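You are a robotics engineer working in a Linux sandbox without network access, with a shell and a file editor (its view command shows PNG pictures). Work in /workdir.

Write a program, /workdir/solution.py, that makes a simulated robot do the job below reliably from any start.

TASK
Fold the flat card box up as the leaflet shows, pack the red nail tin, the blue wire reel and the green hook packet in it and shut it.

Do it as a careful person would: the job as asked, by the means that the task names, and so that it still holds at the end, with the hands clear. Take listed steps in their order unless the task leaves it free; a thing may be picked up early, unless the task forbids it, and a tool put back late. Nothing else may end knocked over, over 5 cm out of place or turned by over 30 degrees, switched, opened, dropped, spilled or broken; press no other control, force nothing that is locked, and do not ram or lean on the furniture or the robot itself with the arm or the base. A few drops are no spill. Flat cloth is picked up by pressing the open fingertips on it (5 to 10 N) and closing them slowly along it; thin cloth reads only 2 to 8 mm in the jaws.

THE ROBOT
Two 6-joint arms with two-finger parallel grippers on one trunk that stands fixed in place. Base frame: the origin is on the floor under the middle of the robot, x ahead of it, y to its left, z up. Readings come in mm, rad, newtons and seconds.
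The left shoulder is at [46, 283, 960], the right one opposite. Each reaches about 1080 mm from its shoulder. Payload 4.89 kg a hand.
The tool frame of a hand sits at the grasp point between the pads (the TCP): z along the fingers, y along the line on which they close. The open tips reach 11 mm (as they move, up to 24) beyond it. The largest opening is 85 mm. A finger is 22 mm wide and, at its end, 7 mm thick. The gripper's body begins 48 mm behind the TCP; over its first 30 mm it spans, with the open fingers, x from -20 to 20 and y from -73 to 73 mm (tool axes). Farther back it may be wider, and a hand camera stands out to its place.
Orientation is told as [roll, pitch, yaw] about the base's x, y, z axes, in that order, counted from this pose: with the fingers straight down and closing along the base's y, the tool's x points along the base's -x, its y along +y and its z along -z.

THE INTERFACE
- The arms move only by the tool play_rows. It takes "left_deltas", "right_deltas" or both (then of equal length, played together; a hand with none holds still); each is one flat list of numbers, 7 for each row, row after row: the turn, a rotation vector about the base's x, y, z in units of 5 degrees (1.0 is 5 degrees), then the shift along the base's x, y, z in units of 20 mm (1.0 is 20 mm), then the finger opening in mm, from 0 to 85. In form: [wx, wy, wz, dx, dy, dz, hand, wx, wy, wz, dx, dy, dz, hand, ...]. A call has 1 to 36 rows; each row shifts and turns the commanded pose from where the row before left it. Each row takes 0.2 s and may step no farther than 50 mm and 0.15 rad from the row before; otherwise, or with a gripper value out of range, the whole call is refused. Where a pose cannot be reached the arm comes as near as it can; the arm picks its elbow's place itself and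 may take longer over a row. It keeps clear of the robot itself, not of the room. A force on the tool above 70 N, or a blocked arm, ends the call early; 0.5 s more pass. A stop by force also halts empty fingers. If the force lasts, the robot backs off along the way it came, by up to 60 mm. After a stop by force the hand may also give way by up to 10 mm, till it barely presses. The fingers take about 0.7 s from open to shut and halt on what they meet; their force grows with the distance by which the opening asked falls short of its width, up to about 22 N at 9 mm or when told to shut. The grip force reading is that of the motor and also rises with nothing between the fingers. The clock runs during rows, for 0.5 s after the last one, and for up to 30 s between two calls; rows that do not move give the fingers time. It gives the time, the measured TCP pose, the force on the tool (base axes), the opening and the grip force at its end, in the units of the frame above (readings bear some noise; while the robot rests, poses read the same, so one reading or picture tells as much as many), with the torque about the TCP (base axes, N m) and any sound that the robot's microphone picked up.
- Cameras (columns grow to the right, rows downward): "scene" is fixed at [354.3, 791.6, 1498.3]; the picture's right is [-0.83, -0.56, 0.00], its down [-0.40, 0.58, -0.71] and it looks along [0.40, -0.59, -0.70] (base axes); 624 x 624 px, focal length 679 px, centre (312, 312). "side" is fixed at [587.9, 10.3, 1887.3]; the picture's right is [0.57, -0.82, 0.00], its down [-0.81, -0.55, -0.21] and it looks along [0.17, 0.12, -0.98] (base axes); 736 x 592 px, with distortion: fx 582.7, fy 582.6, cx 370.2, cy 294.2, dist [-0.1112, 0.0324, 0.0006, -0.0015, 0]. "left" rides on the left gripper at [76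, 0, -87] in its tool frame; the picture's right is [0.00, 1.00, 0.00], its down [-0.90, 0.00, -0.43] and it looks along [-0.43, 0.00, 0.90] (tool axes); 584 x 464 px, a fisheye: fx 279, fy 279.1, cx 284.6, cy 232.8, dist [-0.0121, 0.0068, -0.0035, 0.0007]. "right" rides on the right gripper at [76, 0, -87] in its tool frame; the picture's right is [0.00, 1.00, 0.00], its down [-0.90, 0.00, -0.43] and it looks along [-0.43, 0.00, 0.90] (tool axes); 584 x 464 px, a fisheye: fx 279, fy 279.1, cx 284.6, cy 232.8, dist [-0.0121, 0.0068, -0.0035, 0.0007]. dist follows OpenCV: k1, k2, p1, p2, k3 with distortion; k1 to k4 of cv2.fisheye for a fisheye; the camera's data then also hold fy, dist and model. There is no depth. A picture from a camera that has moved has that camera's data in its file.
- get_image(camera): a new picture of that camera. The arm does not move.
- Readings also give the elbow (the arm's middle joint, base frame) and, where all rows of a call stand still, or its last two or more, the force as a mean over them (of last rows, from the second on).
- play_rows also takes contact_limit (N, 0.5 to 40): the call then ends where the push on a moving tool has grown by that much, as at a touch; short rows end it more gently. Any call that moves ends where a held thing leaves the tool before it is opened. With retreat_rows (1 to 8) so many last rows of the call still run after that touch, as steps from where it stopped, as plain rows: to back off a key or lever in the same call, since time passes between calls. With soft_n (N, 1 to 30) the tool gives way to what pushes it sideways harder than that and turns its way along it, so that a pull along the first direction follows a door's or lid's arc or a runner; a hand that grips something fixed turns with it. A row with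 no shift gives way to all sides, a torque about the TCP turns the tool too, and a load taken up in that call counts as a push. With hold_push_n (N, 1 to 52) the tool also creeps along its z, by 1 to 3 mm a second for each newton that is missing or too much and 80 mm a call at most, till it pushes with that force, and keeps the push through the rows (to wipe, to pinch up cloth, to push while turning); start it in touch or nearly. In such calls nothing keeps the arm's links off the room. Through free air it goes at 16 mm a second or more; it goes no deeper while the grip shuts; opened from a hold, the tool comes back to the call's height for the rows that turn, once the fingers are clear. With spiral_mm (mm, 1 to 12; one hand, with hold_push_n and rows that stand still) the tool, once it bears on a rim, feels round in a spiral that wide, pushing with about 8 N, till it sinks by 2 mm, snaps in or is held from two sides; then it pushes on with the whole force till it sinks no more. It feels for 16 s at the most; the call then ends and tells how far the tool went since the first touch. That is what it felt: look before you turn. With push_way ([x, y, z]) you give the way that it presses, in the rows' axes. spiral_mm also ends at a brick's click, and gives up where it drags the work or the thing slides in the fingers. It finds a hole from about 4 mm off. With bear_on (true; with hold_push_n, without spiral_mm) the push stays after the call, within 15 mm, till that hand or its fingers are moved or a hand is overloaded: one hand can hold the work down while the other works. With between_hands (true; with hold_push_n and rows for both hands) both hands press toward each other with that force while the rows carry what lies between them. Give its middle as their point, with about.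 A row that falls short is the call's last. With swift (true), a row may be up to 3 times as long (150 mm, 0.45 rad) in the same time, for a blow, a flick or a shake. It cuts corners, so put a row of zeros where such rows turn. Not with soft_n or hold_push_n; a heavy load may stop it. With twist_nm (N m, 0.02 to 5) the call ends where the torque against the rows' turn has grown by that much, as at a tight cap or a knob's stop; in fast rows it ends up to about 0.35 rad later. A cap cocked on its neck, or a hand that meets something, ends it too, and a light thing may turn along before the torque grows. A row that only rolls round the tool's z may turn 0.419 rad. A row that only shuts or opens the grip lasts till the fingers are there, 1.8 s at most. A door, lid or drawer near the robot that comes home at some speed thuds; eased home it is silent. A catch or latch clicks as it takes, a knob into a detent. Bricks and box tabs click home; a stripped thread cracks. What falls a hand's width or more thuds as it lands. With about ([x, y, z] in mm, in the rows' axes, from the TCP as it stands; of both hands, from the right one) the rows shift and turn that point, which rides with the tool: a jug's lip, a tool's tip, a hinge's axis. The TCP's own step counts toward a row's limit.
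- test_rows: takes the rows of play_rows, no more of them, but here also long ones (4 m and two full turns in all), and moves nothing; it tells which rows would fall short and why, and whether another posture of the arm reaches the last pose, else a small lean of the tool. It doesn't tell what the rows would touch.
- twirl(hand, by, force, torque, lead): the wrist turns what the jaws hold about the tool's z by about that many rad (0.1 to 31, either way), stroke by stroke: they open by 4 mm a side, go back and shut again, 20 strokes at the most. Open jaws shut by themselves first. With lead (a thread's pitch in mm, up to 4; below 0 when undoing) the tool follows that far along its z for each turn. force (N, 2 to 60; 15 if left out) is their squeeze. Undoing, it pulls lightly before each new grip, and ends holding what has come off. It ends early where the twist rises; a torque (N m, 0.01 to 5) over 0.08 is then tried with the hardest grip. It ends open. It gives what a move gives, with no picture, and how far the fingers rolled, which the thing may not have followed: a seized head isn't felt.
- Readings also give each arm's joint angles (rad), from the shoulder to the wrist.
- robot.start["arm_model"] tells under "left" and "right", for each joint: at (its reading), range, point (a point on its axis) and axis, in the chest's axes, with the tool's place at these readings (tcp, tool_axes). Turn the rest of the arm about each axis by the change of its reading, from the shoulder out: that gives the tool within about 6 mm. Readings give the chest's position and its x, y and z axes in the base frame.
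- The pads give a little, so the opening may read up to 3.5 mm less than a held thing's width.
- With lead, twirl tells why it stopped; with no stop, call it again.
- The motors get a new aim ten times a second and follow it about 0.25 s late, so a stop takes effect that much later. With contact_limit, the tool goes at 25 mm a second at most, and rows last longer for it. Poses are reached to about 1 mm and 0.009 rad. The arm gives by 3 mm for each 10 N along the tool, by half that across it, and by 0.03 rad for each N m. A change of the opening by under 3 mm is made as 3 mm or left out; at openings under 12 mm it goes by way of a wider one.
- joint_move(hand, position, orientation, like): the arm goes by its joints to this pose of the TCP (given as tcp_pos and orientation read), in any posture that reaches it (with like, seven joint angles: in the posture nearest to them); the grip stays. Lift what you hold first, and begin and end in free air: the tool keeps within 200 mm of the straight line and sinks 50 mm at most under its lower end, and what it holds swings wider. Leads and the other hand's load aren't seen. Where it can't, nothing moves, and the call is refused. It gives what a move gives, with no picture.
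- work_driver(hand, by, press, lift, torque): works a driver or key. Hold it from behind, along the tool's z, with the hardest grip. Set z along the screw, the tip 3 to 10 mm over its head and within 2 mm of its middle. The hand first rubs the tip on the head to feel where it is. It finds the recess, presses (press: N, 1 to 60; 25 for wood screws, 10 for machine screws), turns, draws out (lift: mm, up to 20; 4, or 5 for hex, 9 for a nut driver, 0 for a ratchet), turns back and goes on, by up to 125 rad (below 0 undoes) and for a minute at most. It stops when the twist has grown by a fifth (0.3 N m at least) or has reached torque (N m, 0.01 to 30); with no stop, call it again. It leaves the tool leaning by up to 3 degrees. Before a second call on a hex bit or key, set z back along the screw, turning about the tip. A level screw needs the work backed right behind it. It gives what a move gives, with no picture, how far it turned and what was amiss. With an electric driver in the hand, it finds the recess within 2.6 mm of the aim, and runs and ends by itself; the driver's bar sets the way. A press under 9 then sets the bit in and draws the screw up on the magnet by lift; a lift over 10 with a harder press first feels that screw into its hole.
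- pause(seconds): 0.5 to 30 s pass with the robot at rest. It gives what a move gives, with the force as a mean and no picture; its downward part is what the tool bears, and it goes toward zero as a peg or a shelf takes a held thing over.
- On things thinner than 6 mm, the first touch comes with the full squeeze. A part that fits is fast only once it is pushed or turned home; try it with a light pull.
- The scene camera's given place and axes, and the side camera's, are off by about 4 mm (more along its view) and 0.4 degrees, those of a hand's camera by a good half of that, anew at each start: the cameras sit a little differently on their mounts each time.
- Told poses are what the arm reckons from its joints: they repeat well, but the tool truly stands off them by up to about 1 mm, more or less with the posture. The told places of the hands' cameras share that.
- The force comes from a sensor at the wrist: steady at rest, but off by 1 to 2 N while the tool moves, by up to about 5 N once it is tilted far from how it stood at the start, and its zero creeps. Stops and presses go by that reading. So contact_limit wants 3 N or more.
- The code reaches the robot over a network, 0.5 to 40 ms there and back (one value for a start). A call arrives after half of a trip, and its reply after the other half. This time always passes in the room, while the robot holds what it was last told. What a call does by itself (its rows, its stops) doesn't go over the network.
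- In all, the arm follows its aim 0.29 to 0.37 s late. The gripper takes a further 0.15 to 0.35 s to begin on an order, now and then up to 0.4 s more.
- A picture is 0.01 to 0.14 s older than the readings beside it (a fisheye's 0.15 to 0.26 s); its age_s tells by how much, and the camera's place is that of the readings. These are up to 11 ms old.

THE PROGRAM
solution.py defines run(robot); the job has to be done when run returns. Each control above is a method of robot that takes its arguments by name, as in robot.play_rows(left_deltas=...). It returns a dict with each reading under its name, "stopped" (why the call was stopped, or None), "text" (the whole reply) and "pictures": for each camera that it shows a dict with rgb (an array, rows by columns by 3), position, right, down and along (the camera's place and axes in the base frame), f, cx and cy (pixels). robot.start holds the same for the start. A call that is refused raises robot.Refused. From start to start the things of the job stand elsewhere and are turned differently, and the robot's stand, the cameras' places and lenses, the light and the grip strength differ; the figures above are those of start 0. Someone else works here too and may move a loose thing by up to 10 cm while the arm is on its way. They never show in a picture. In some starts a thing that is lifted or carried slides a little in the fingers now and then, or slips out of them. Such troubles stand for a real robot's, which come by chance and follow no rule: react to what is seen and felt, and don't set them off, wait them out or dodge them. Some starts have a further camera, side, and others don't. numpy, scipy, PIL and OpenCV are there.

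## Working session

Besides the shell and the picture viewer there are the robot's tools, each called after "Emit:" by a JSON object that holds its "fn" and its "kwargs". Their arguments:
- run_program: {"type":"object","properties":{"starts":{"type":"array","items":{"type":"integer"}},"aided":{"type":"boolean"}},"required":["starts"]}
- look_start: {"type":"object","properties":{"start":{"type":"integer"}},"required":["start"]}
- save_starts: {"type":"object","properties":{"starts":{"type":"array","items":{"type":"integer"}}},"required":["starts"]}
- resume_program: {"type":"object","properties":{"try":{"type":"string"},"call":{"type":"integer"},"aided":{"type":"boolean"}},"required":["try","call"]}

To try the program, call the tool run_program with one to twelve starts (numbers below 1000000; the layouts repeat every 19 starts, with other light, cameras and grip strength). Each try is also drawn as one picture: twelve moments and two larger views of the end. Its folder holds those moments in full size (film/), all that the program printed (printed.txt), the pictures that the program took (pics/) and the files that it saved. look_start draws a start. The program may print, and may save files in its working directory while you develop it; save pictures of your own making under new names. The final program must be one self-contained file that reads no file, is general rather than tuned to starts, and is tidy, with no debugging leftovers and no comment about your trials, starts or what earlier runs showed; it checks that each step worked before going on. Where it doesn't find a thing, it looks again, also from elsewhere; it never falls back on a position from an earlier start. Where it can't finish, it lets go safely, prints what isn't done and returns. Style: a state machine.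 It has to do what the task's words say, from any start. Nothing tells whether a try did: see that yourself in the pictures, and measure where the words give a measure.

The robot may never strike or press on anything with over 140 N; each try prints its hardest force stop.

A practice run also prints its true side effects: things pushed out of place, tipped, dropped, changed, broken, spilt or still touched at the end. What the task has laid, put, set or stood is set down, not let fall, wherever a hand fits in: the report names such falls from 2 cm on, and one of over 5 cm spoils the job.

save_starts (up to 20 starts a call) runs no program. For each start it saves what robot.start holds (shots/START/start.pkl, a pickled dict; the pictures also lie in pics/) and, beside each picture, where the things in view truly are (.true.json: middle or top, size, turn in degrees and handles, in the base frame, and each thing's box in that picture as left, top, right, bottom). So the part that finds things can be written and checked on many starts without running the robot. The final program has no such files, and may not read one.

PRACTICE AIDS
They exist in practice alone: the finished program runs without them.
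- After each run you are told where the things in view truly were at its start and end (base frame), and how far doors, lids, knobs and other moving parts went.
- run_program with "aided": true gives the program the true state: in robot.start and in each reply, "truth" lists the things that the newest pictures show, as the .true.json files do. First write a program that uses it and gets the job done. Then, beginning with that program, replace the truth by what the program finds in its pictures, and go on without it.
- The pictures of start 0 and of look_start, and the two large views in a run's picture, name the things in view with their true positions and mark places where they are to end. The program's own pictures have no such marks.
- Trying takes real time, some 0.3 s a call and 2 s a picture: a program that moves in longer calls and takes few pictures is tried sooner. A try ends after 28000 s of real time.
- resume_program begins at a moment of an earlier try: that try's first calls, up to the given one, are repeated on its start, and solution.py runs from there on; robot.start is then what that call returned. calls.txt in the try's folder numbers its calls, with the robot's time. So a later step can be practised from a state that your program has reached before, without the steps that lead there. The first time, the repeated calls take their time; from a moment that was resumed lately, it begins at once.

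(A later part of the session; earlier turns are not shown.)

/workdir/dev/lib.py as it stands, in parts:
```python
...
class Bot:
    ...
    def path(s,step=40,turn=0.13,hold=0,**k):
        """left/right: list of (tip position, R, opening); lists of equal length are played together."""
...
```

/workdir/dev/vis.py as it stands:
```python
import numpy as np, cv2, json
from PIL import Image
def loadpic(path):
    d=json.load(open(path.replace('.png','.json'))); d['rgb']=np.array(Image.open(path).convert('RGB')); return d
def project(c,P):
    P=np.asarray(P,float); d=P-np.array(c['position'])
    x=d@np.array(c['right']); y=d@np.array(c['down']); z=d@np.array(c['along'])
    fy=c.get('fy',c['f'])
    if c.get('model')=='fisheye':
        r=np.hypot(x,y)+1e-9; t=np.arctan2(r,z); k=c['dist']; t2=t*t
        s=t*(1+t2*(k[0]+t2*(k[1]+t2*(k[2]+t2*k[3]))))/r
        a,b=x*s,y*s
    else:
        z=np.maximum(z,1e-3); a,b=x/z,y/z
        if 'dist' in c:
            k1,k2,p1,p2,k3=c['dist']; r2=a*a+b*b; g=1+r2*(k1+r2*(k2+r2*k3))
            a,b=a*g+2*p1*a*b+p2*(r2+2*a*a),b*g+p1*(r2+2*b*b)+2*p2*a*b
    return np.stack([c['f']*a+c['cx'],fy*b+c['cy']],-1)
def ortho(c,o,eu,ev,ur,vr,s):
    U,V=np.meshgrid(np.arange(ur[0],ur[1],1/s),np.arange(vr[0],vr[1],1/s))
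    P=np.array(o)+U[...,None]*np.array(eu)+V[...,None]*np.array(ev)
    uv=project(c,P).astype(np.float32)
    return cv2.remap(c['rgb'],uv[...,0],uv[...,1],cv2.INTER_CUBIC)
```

View /tmp/all_scene.png

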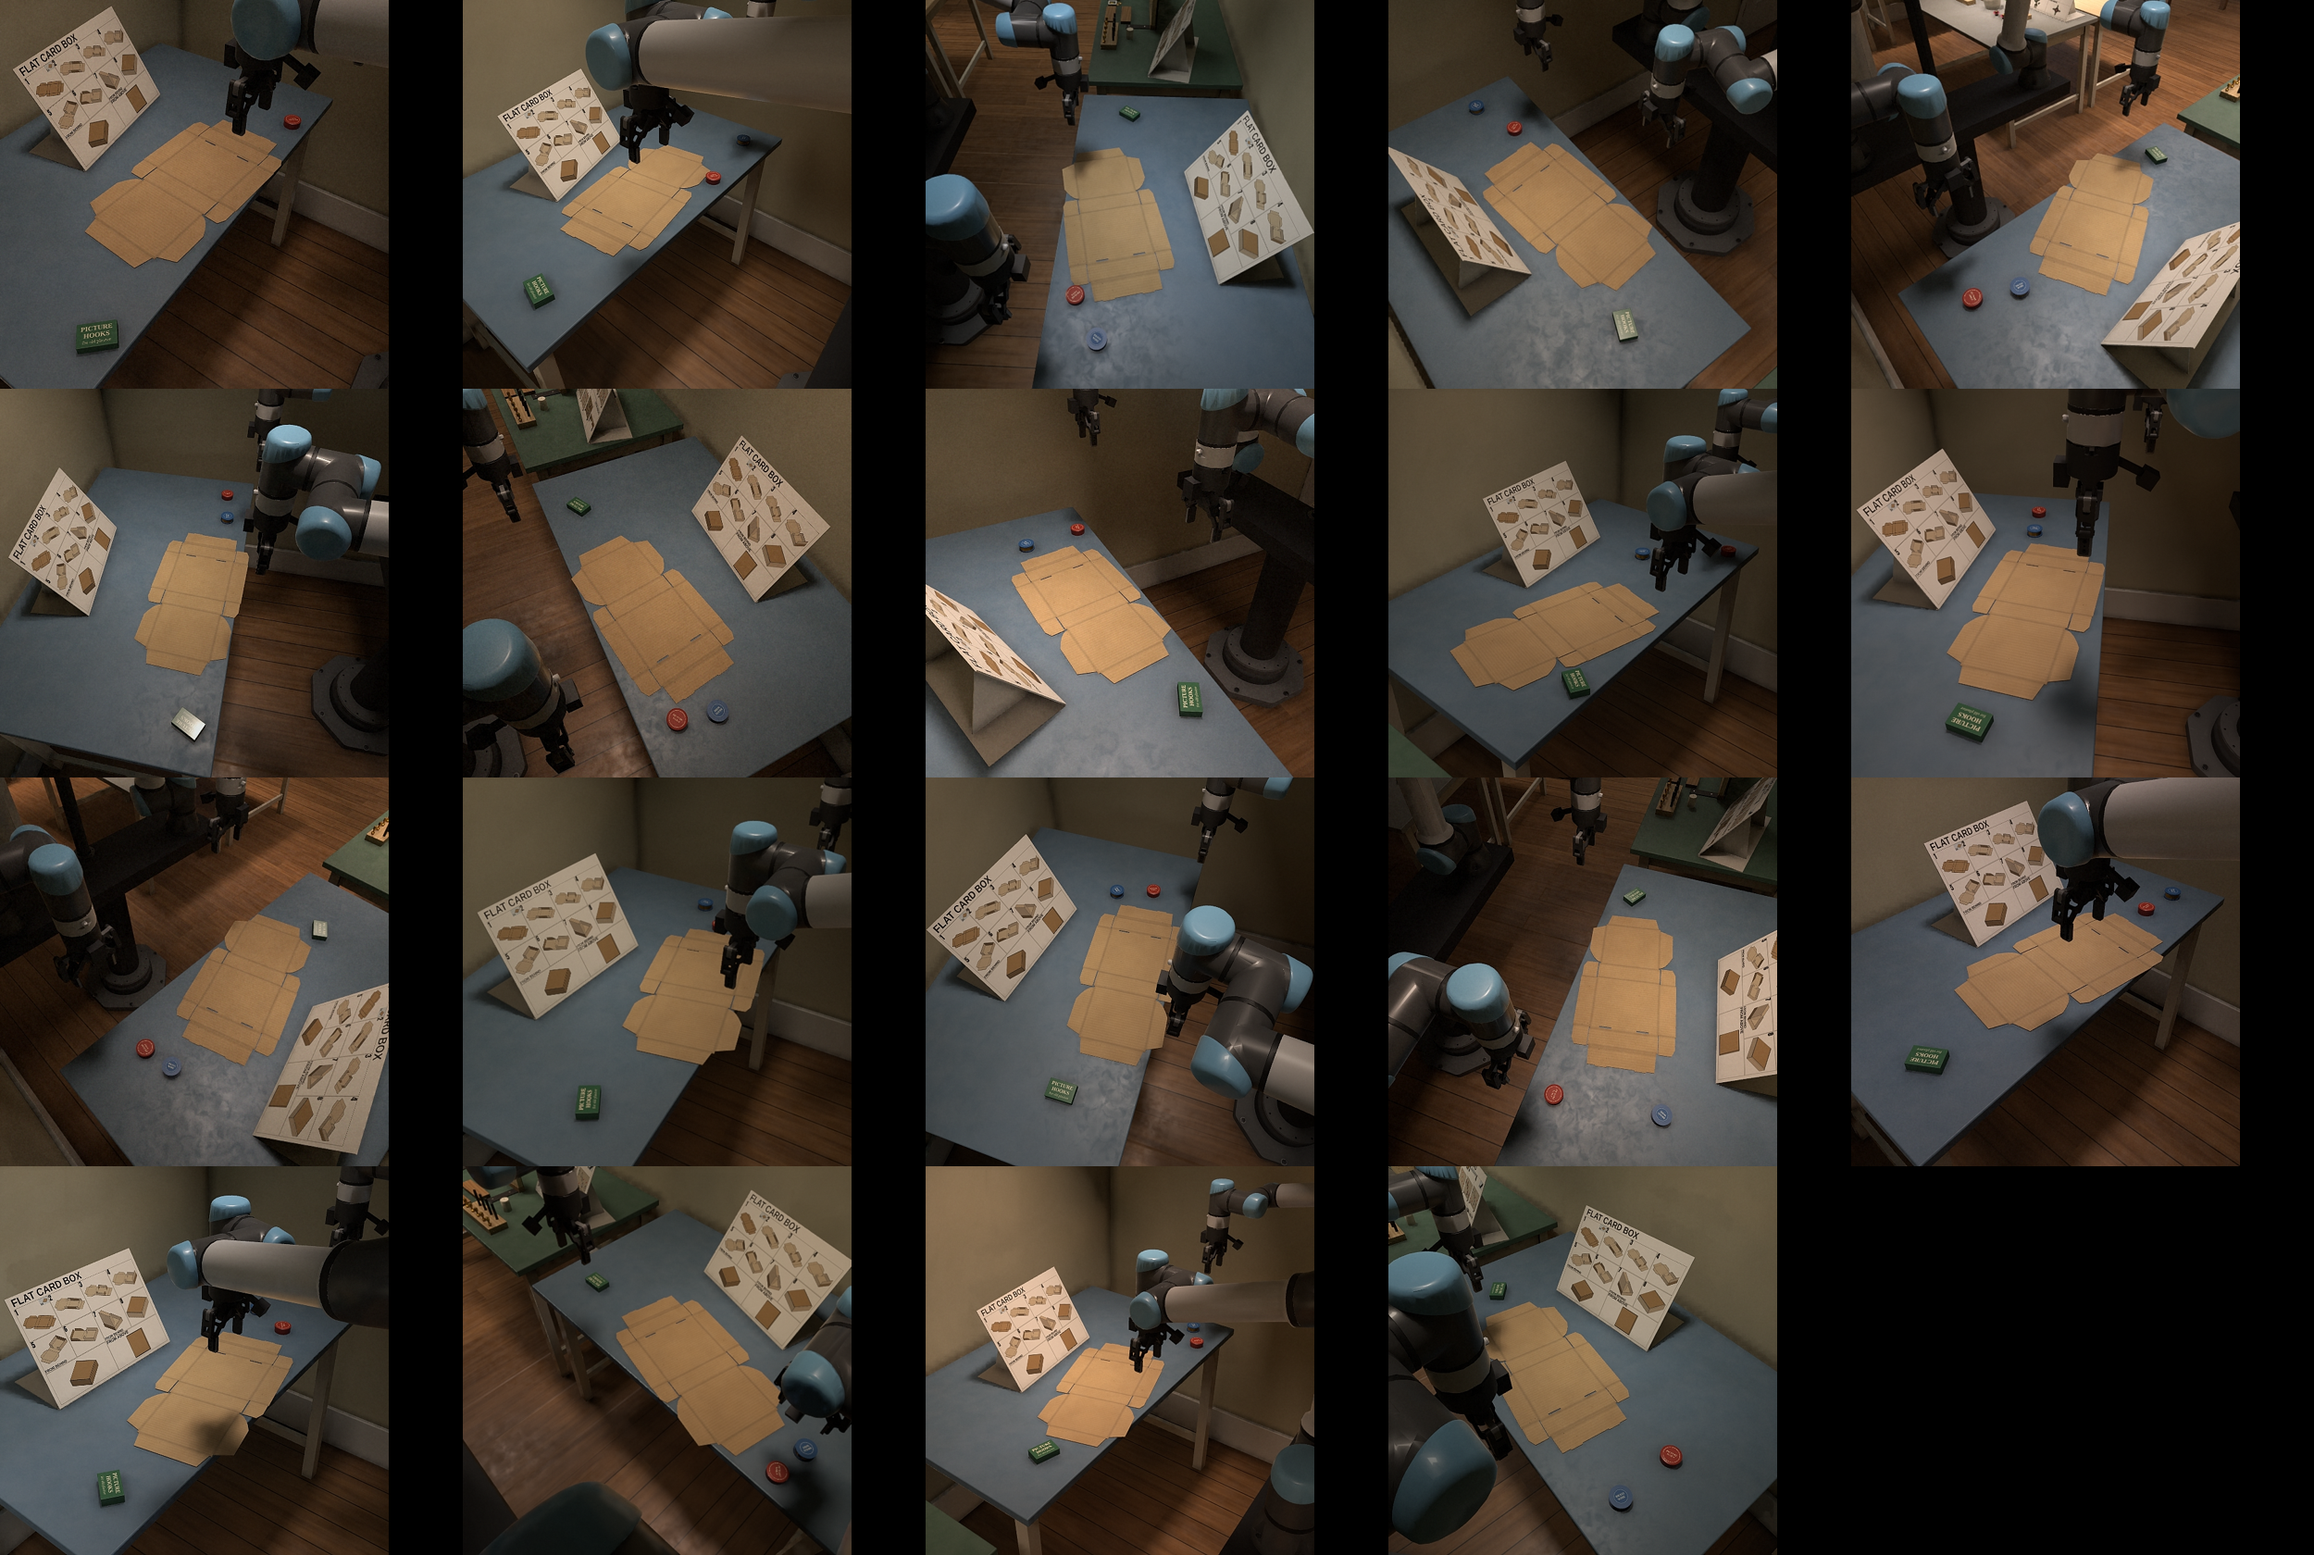

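View /tmp/all_side.png

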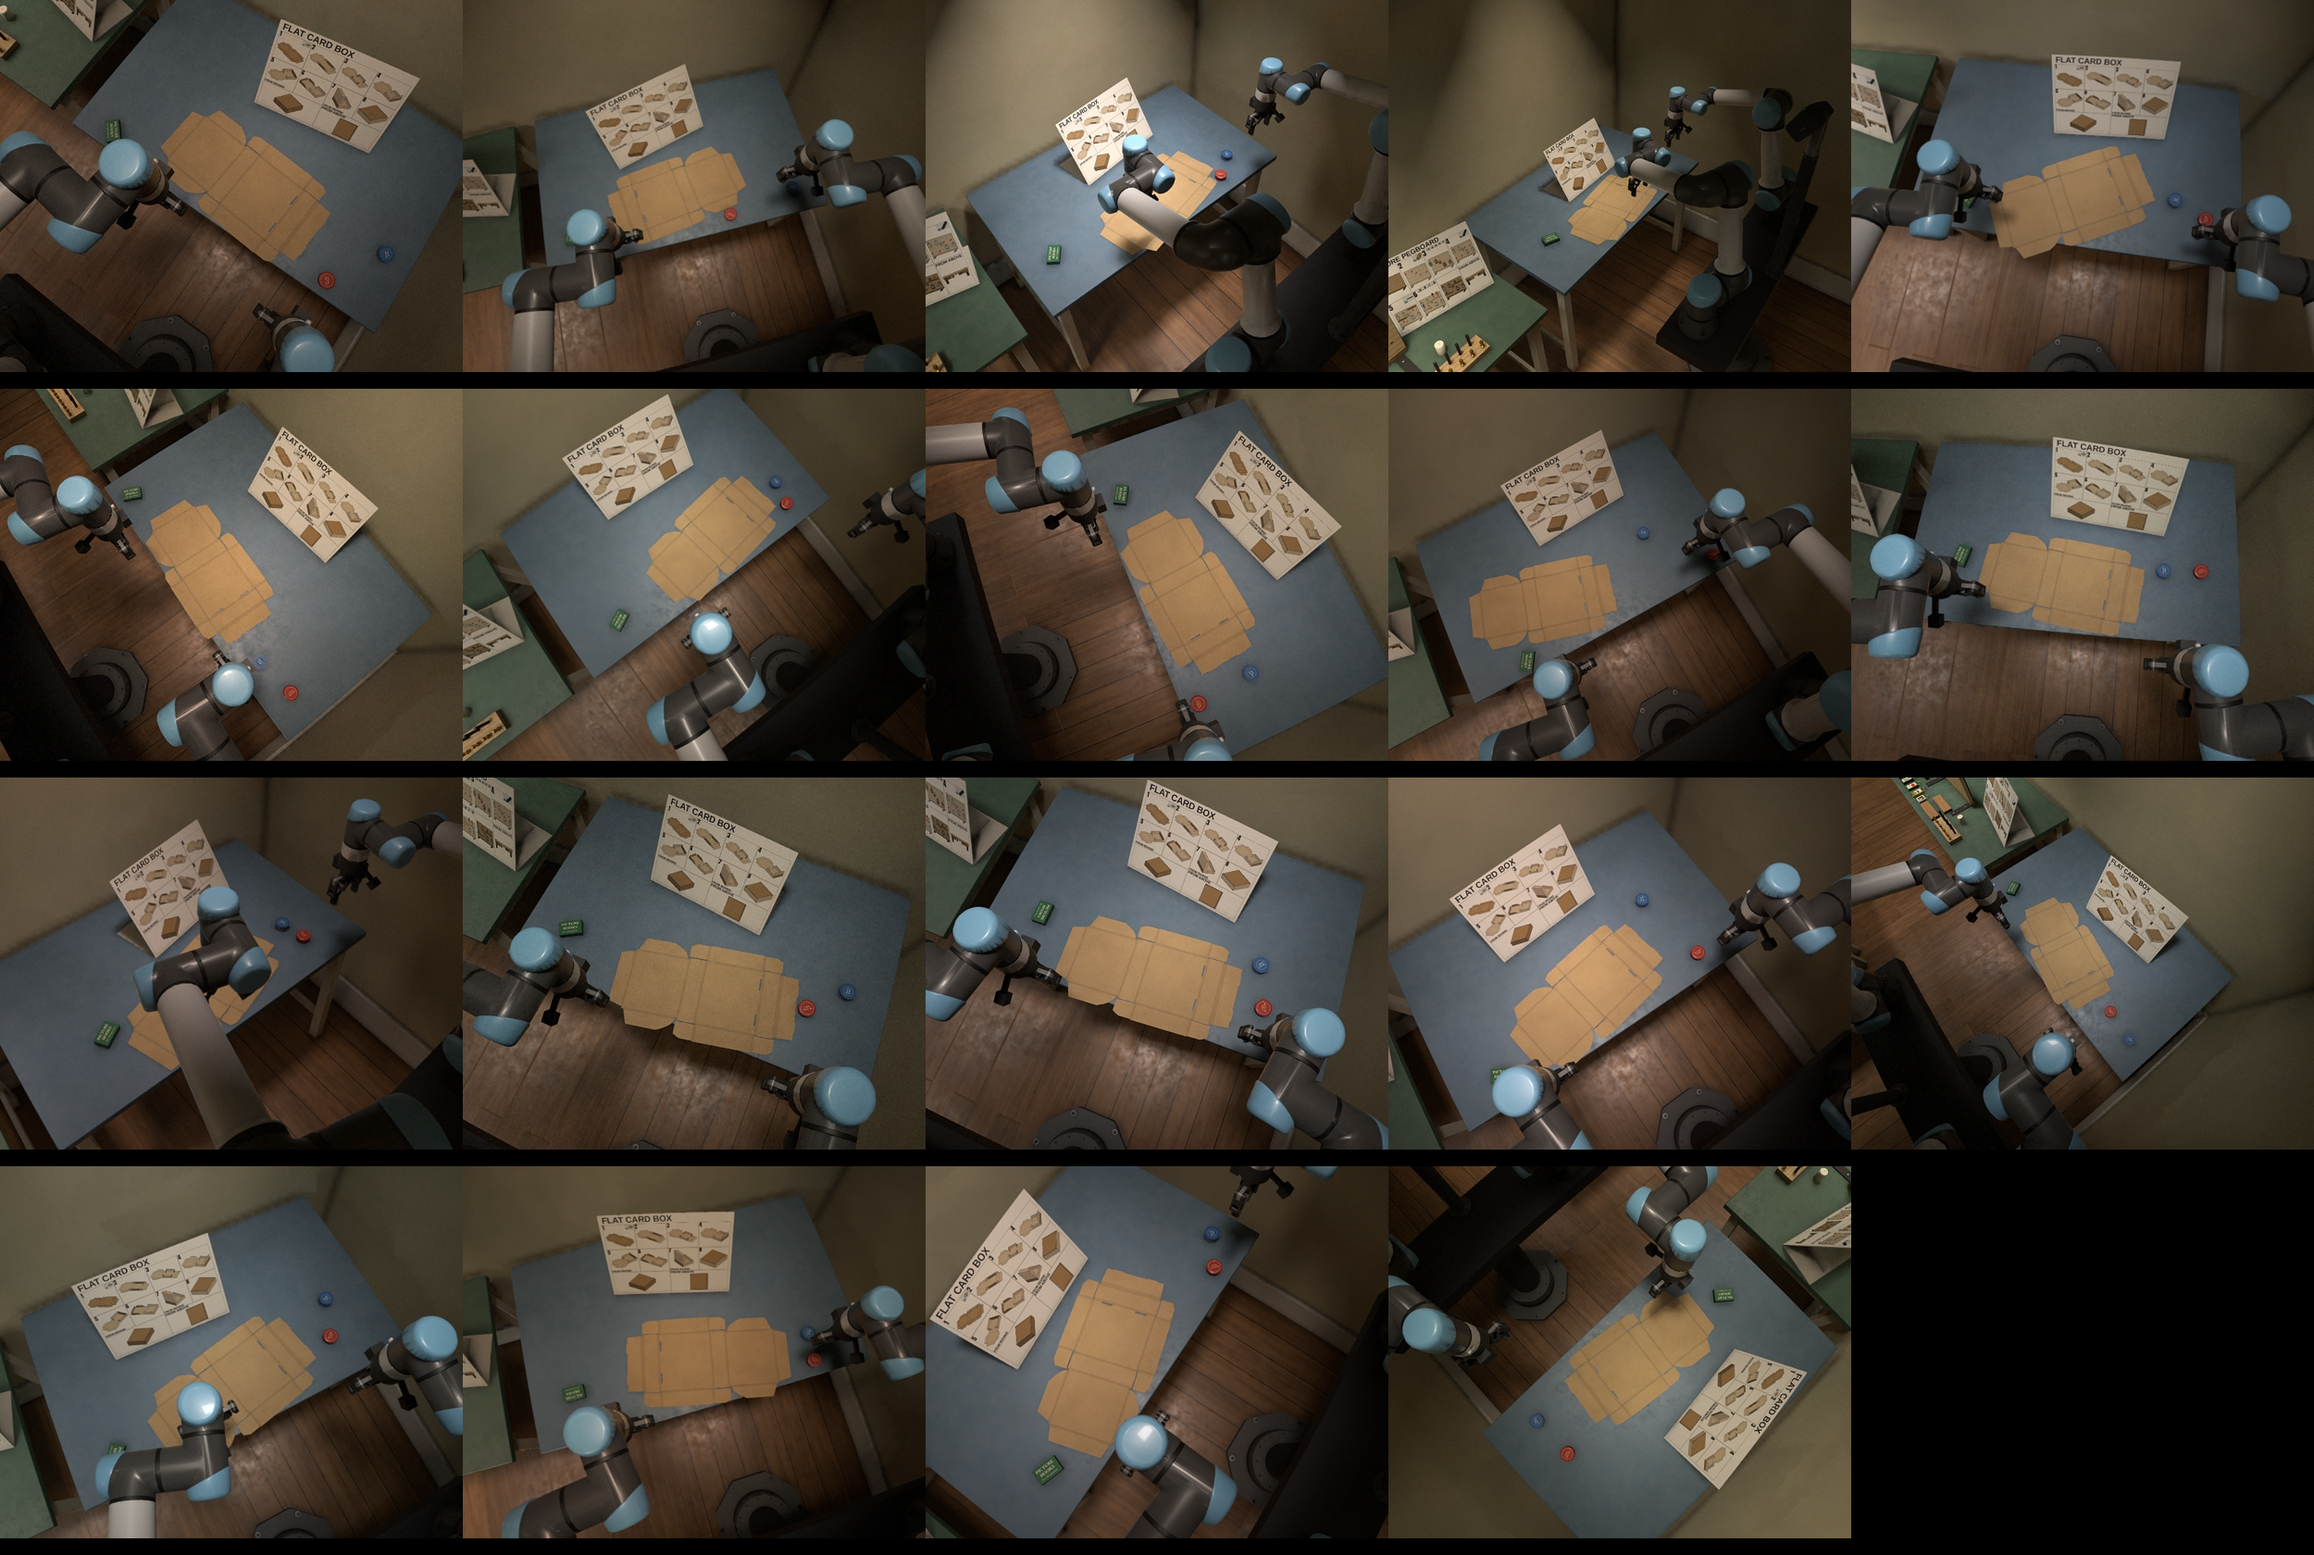

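```bash
cd /workdir && python3 - <<'EOF'
import pickle,json,numpy as np,sys
sys.path.insert(0,'dev')
from vis import *
from PIL import Image
for i in range(19):
    d=pickle.load(open(f'shots/{i}/start.pkl','rb'))
    T={}
    import glob
    for f in glob.glob(f'shots/{i}/pics/*.true.json'):
        for t in json.load(open(f))['things']: T[t['name']]=t
    print(i,d['left_tcp_pos'],d['left_orientation'],d['right_tcp_pos'],d['right_orientation'],T['flat card box']['size'],T['flat card box']['foot_top_z'],T['red nail tin']['size'],T['blue wire reel']['size'],T['green hook packet']['size'])
print(d['pictures']['left'].keys(), d['pictures']['left'].get('model'))
sel=[1,3,4,8,12,17]
im=Image.new('RGB',(584*4,464*3))
for k,i in enumerate(sel):
    for j,c in enumerate(('left','right')):
        im.paste(Image.open(f'shots/{i}/pics/000_{c}.png').rotate(180),(584*((k%2)*2+j),464*(k//2)))
im.save('/tmp/a.png')
EOF
```

```text
0 [616.3, 228.2, 1082.0] [0.0, 0.0, -0.002] [539.1, -154.1, 1063.9] [0.002, 0.0, 0.0] [203.0, 183.0, 3.0] [740.0, 743.0] [51.0, 51.0, 22.0] [52.0, 52.0, 22.0] [75.0, 48.0, 22.0]
1 [607.2, 242.6, 1069.4] [0.0, -0.002, 0.002] [676.1, -325.1, 1070.5] [0.002, 0.0, 0.002] [203.0, 183.0, 3.0] [740.0, 743.0] [51.0, 51.0, 22.0] [52.0, 52.0, 22.0] [75.0, 48.0, 22.0]
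2 [641.3, 259.0, 984.9] [0.0, 0.0, 0.0] [603.0, -315.3, 1031.7] [0.0, 0.0, 0.0] [203.0, 183.0, 3.0] [740.0, 743.0] [51.0, 51.0, 22.0] [52.0, 52.0, 22.0] [75.0, 48.0, 22.0]
3 [550.4, 106.9, 1027.0] [0.0, -0.002, 0.0] [638.0, -335.3, 1014.1] [0.0, 0.0, 0.0] [203.0, 183.0, 3.0] [740.0, 743.0] [51.0, 51.0, 22.0] [52.0, 52.0, 22.0] [75.0, 48.0, 22.0]
4 [669.3, 329.2, 984.7] [0.0, 0.0, 0.0] [646.9, -321.5, 989.6] [0.0, -0.002, 0.0] [203.0, 183.0, 3.0] [740.0, 743.0] [51.0, 51.0, 22.0] [52.0, 52.0, 22.0] [75.0, 48.0, 22.0]
5 [614.8, 158.4, 1073.4] [0.0, 0.002, 0.0] [648.1, -314.3, 1036.0] [0.0, 0.0, -0.002] [203.0, 183.0, 3.0] [740.0, 743.0] [51.0, 51.0, 22.0] [52.0, 52.0, 22.0] [75.0, 48.0, 22.0]
6 [573.5, 226.6, 1044.1] [0.0, 0.0, 0.0] [524.9, -325.9, 1056.3] [0.0, 0.0, 0.0] [203.0, 183.0, 3.0] [740.0, 743.0] [51.0, 51.0, 22.0] [52.0, 52.0, 22.0] [75.0, 48.0, 22.0]
7 [612.7, 192.2, 1047.4] [0.0, 0.0, 0.0] [653.7, -368.0, 1075.9] [-0.002, -0.002, 0.0] [203.0, 183.0, 3.0] [740.0, 743.0] [51.0, 51.0, 22.0] [52.0, 52.0, 22.0] [75.0, 48.0, 22.0]
8 [517.2, 216.2, 1015.9] [0.0, 0.0, 0.005] [673.8, -315.7, 1006.1] [0.0, -0.002, 0.0] [203.0, 183.0, 3.0] [740.0, 743.0] [51.0, 51.0, 22.0] [52.0, 52.0, 22.0] [75.0, 48.0, 22.0]
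9 [653.0, 324.3, 1081.5] [0.0, 0.0, 0.0] [526.7, -191.0, 1067.6] [0.0, 0.0, -0.001] [203.0, 183.0, 3.0] [740.0, 743.0] [51.0, 51.0, 22.0] [52.0, 52.0, 22.0] [75.0, 48.0, 22.0]
10 [542.6, 141.2, 1070.6] [0.0, 0.0, 0.0] [616.5, -378.6, 1019.9] [-0.002, 0.0, 0.0] [203.0, 183.0, 3.0] [740.0, 743.0] [51.0, 51.0, 22.0] [52.0, 52.0, 22.0] [75.0, 48.0, 22.0]
11 [594.7, 264.6, 1012.0] [0.0, -0.002, 0.002] [560.5, -242.8, 1058.2] [0.002, 0.0, 0.0] [203.0, 183.0, 3.0] [740.0, 743.0] [51.0, 51.0, 22.0] [52.0, 52.0, 22.0] [75.0, 48.0, 22.0]
12 [622.9, 145.7, 1010.4] [0.0, 0.0, 0.0] [661.9, -407.1, 993.7] [-0.002, 0.0, 0.002] [203.0, 183.0, 3.0] [740.0, 743.0] [51.0, 51.0, 22.0] [52.0, 52.0, 22.0] [75.0, 48.0, 22.0]
13 [564.9, 321.5, 1059.8] [0.0, 0.0, 0.0] [623.4, -293.5, 1029.2] [0.0, 0.0, 0.0] [203.0, 183.0, 3.0] [740.0, 743.0] [51.0, 51.0, 22.0] [52.0, 52.0, 22.0] [75.0, 48.0, 22.0]
14 [660.5, 258.3, 1011.0] [0.0, 0.0, 0.0] [567.6, -277.4, 1081.3] [0.0, 0.0, 0.0] [203.0, 183.0, 3.0] [740.0, 743.0] [51.0, 51.0, 22.0] [52.0, 52.0, 22.0] [75.0, 48.0, 22.0]
15 [643.2, 69.6, 995.1] [0.0, 0.0, 0.0] [551.8, -307.9, 1068.9] [0.0, 0.0, 0.0] [203.0, 183.0, 3.0] [740.0, 743.0] [51.0, 51.0, 22.0] [52.0, 52.0, 22.0] [75.0, 48.0, 22.0]
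16 [594.6, 360.2, 1078.8] [0.0, 0.0, 0.0] [681.6, -237.1, 975.1] [0.0, 0.0, 0.0] [203.0, 183.0, 3.0] [740.0, 743.0] [51.0, 51.0, 22.0] [52.0, 52.0, 22.0] [75.0, 48.0, 22.0]
17 [533.1, 261.3, 1014.6] [0.0, 0.0, 0.0] [657.0, -366.1, 1043.7] [-0.003, -0.002, 0.0] [203.0, 183.0, 3.0] [740.0, 743.0] [51.0, 51.0, 22.0] [52.0, 52.0, 22.0] [75.0, 48.0, 22.0]
18 [711.1, 283.7, 986.6] [0.0, 0.0, 0.0] [523.8, -198.8, 1062.9] [0.003, 0.0, -0.002] [203.0, 183.0, 3.0] [740.0, 743.0] [51.0, 51.0, 22.0] [52.0, 52.0, 22.0] [75.0, 48.0, 22.0]
dict_keys(['position', 'right', 'down', 'along', 'f', 'cx', 'cy', 'fy', 'dist', 'model', 'age_s', 'rgb']) fisheye
```

View /tmp/a.png

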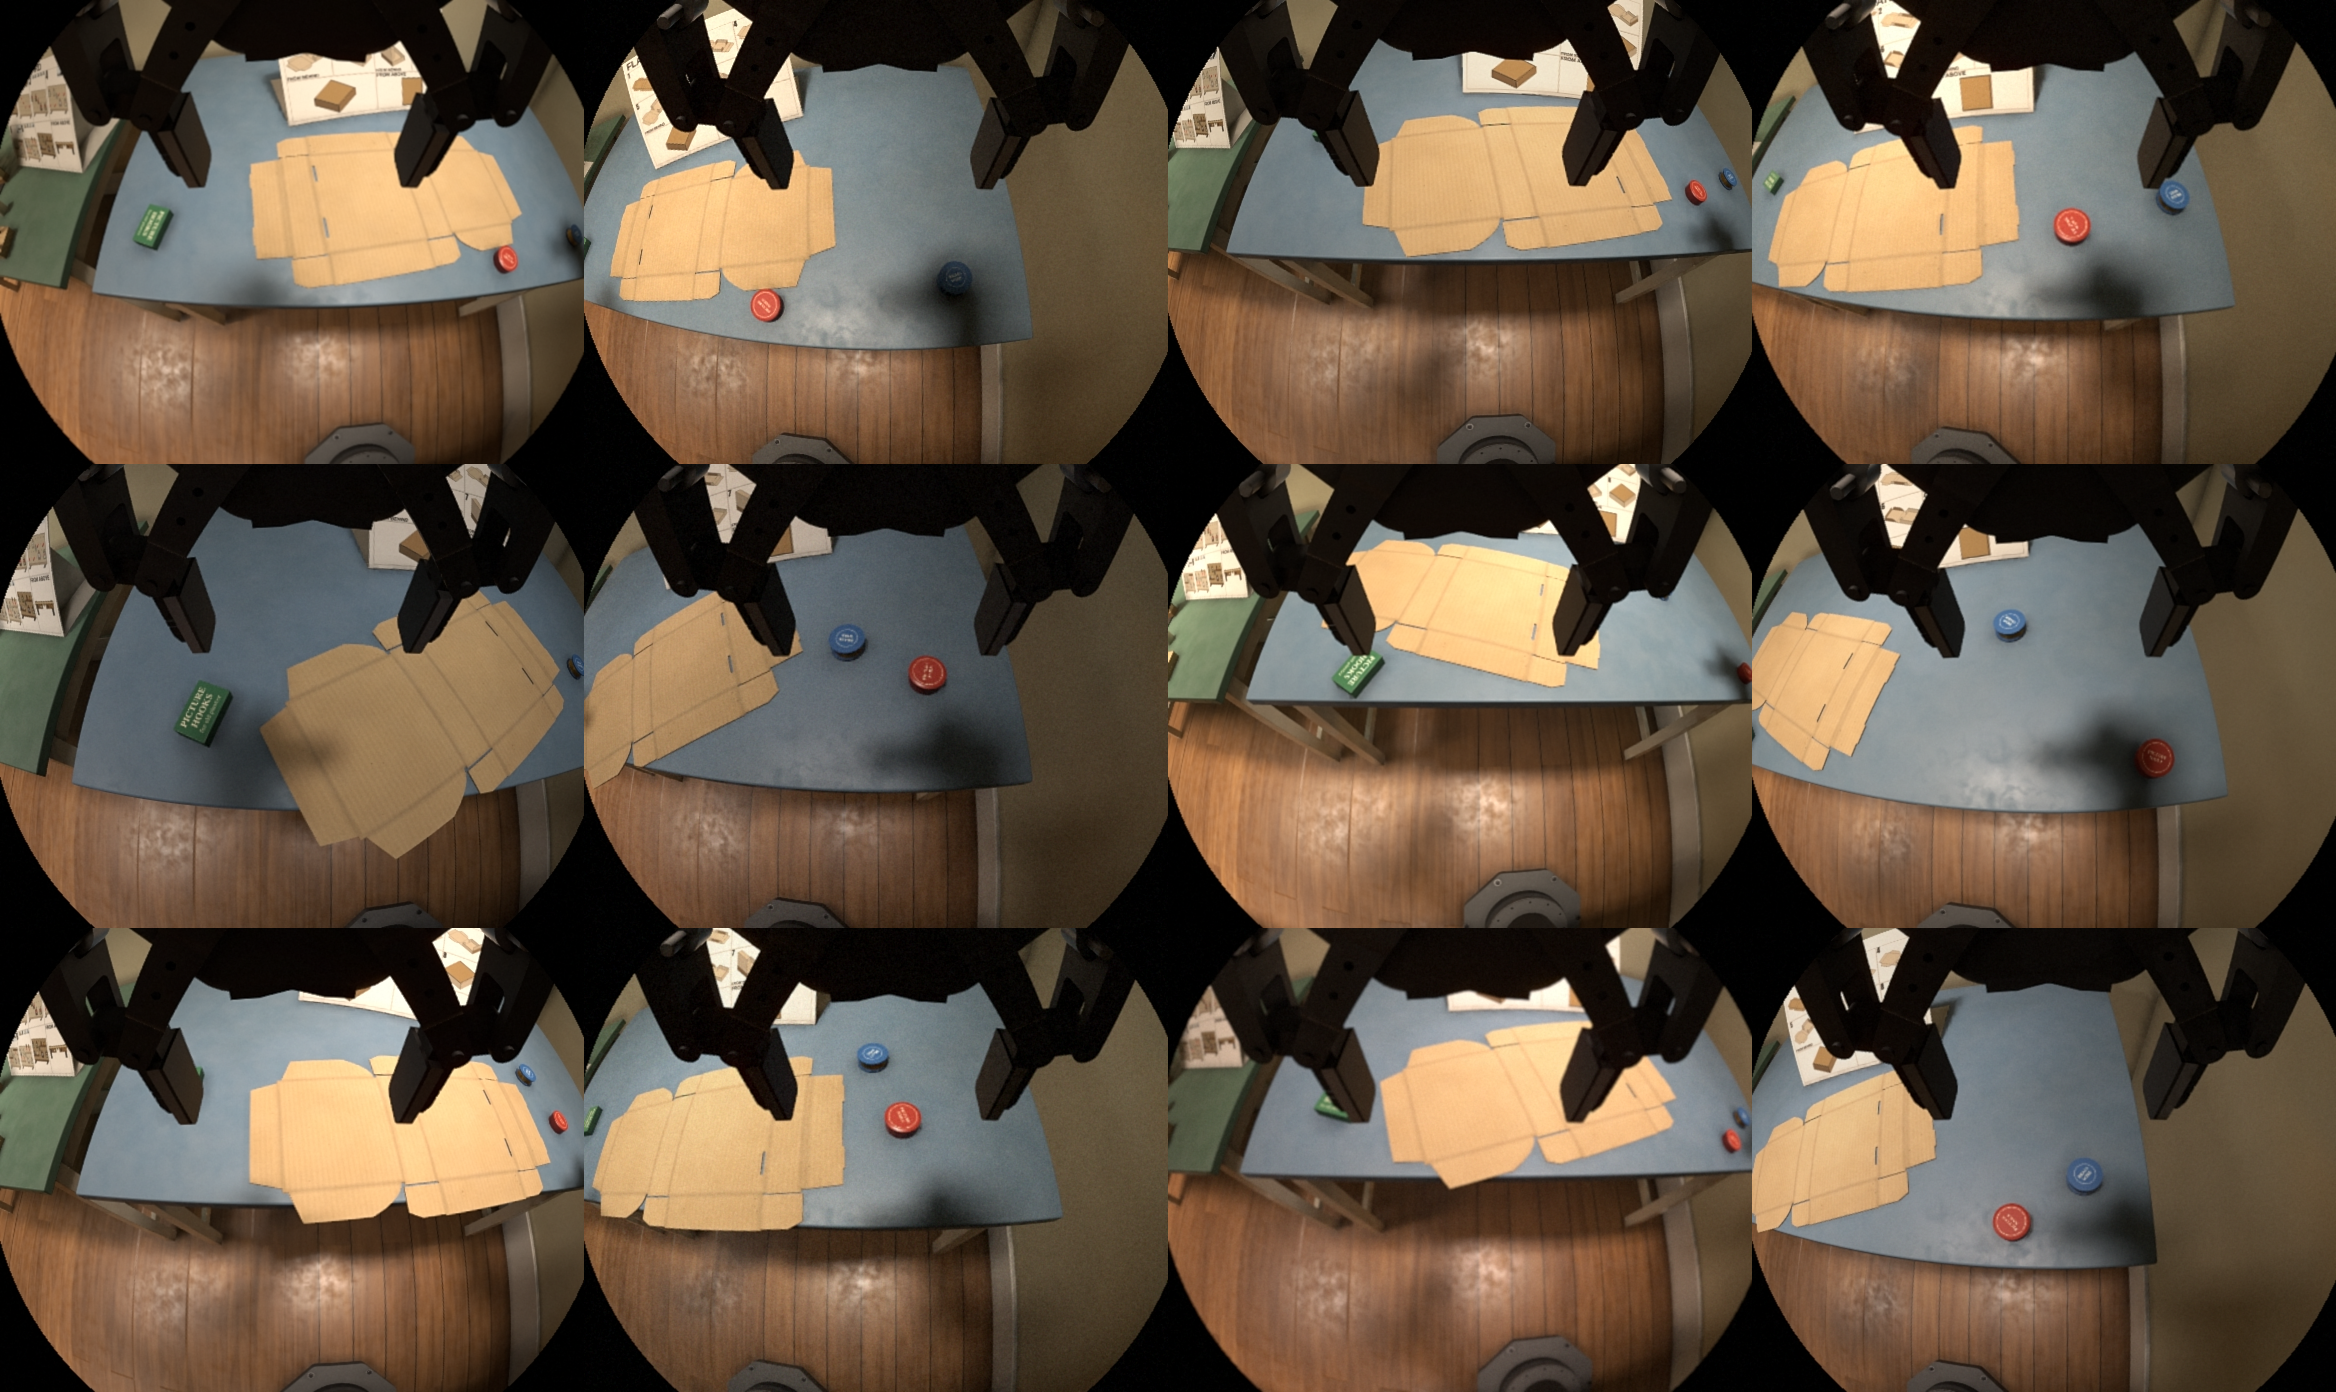

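```bash
cd /workdir && cat > dev/data.py <<'EOF'
import json,glob,pickle,numpy as np
def truth(i):
    T={}
    for f in glob.glob(f'/workdir/shots/{i}/pics/*.true.json'):
        for t in json.load(open(f))['things']: T[t['name'].replace('flat card box ','')]=t
    return T
FLAT={'flat card box':(0,0),'lid':(0,231.1),'lid flap':(0,340.1),'back wall':(0,118),'front wall':(0,-118.1),'inner wall':(0,-177.2),'wall top':(0,-148.1),'left side':(-128.1,0),'right side':(128.1,0)}
def pose(T,names=None):
    A=np.array([FLAT[n] for n in FLAT if n in T and abs(T[n].get('now',0))<2 and (names is None or n in names)],float); B=np.array([T[n]['centre'][:2] for n in FLAT if n in T and abs(T[n].get('now',0))<2 and (names is None or n in names)],float)
    a,b=A-A.mean(0),B-B.mean(0); yaw=np.arctan2((a[:,0]*b[:,1]-a[:,1]*b[:,0]).sum(),(a*b).sum())
    R=np.array([[np.cos(yaw),-np.sin(yaw)],[np.sin(yaw),np.cos(yaw)]]); o=B.mean(0)-R@A.mean(0)
    return np.array([*o,np.degrees(yaw)])
def start(i): return pickle.load(open(f'/workdir/shots/{i}/start.pkl','rb'))
EOF
python3 - <<'EOF'
import sys; sys.path.insert(0,'dev')
from vis import *; from data import *
from PIL import Image, ImageDraw
acc=[];S=3
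for i in range(19):
    T=truth(i); p=pose(T); d=start(i); c,s=np.cos(np.radians(p[2])),np.sin(np.radians(p[2]))
    for cam in('left','right','scene'):
        im=ortho(d['pictures'][cam],(p[0],p[1],742.5),(-s,c,0),(c,s,0),(-225,380),(-175,175),S).astype(np.float32)
        ch=(im[...,0]-im[...,2])/(im.sum(-1)+20); ch[im.sum(-1)<120]=np.nan
        acc.append(ch)
m=np.nanmedian(np.array(acc),0); m=(m+m[::-1])/2
img=Image.fromarray(np.clip((m+.15)*600,0,255).astype(np.uint8)).convert('RGB'); dr=ImageDraw.Draw(img)
for v in range(-220,380,20): dr.line([((v+225)*S,525),((v+225)*S,1050)],fill=(255,0,0) if v%100==0 else (0,120,0)); dr.text(((v+225)*S+2,530),str(v),fill=(0,0,255))
for u in range(0,175,20): dr.line([(0,(u+175)*S),(1815,(u+175)*S)],fill=(255,0,0) if u%100==0 else (0,120,0)); dr.text((2,(u+175)*S+2),str(u),fill=(255,255,0))
img.crop((0,500,1815,1050)).save('/tmp/a.png')
ims=[]
for i in(1,3,8,12):
    d=start(i); ims.append(np.hstack([ortho(d['pictures']['right'],(0,0,z),(0,-1,0),(-1,0,0),(200,1000),(-1300,-200),.3) for z in(0,740)]))
Image.fromarray(np.hstack(ims)).save('/tmp/b.png')
EOF
```

```text
(no output)
```

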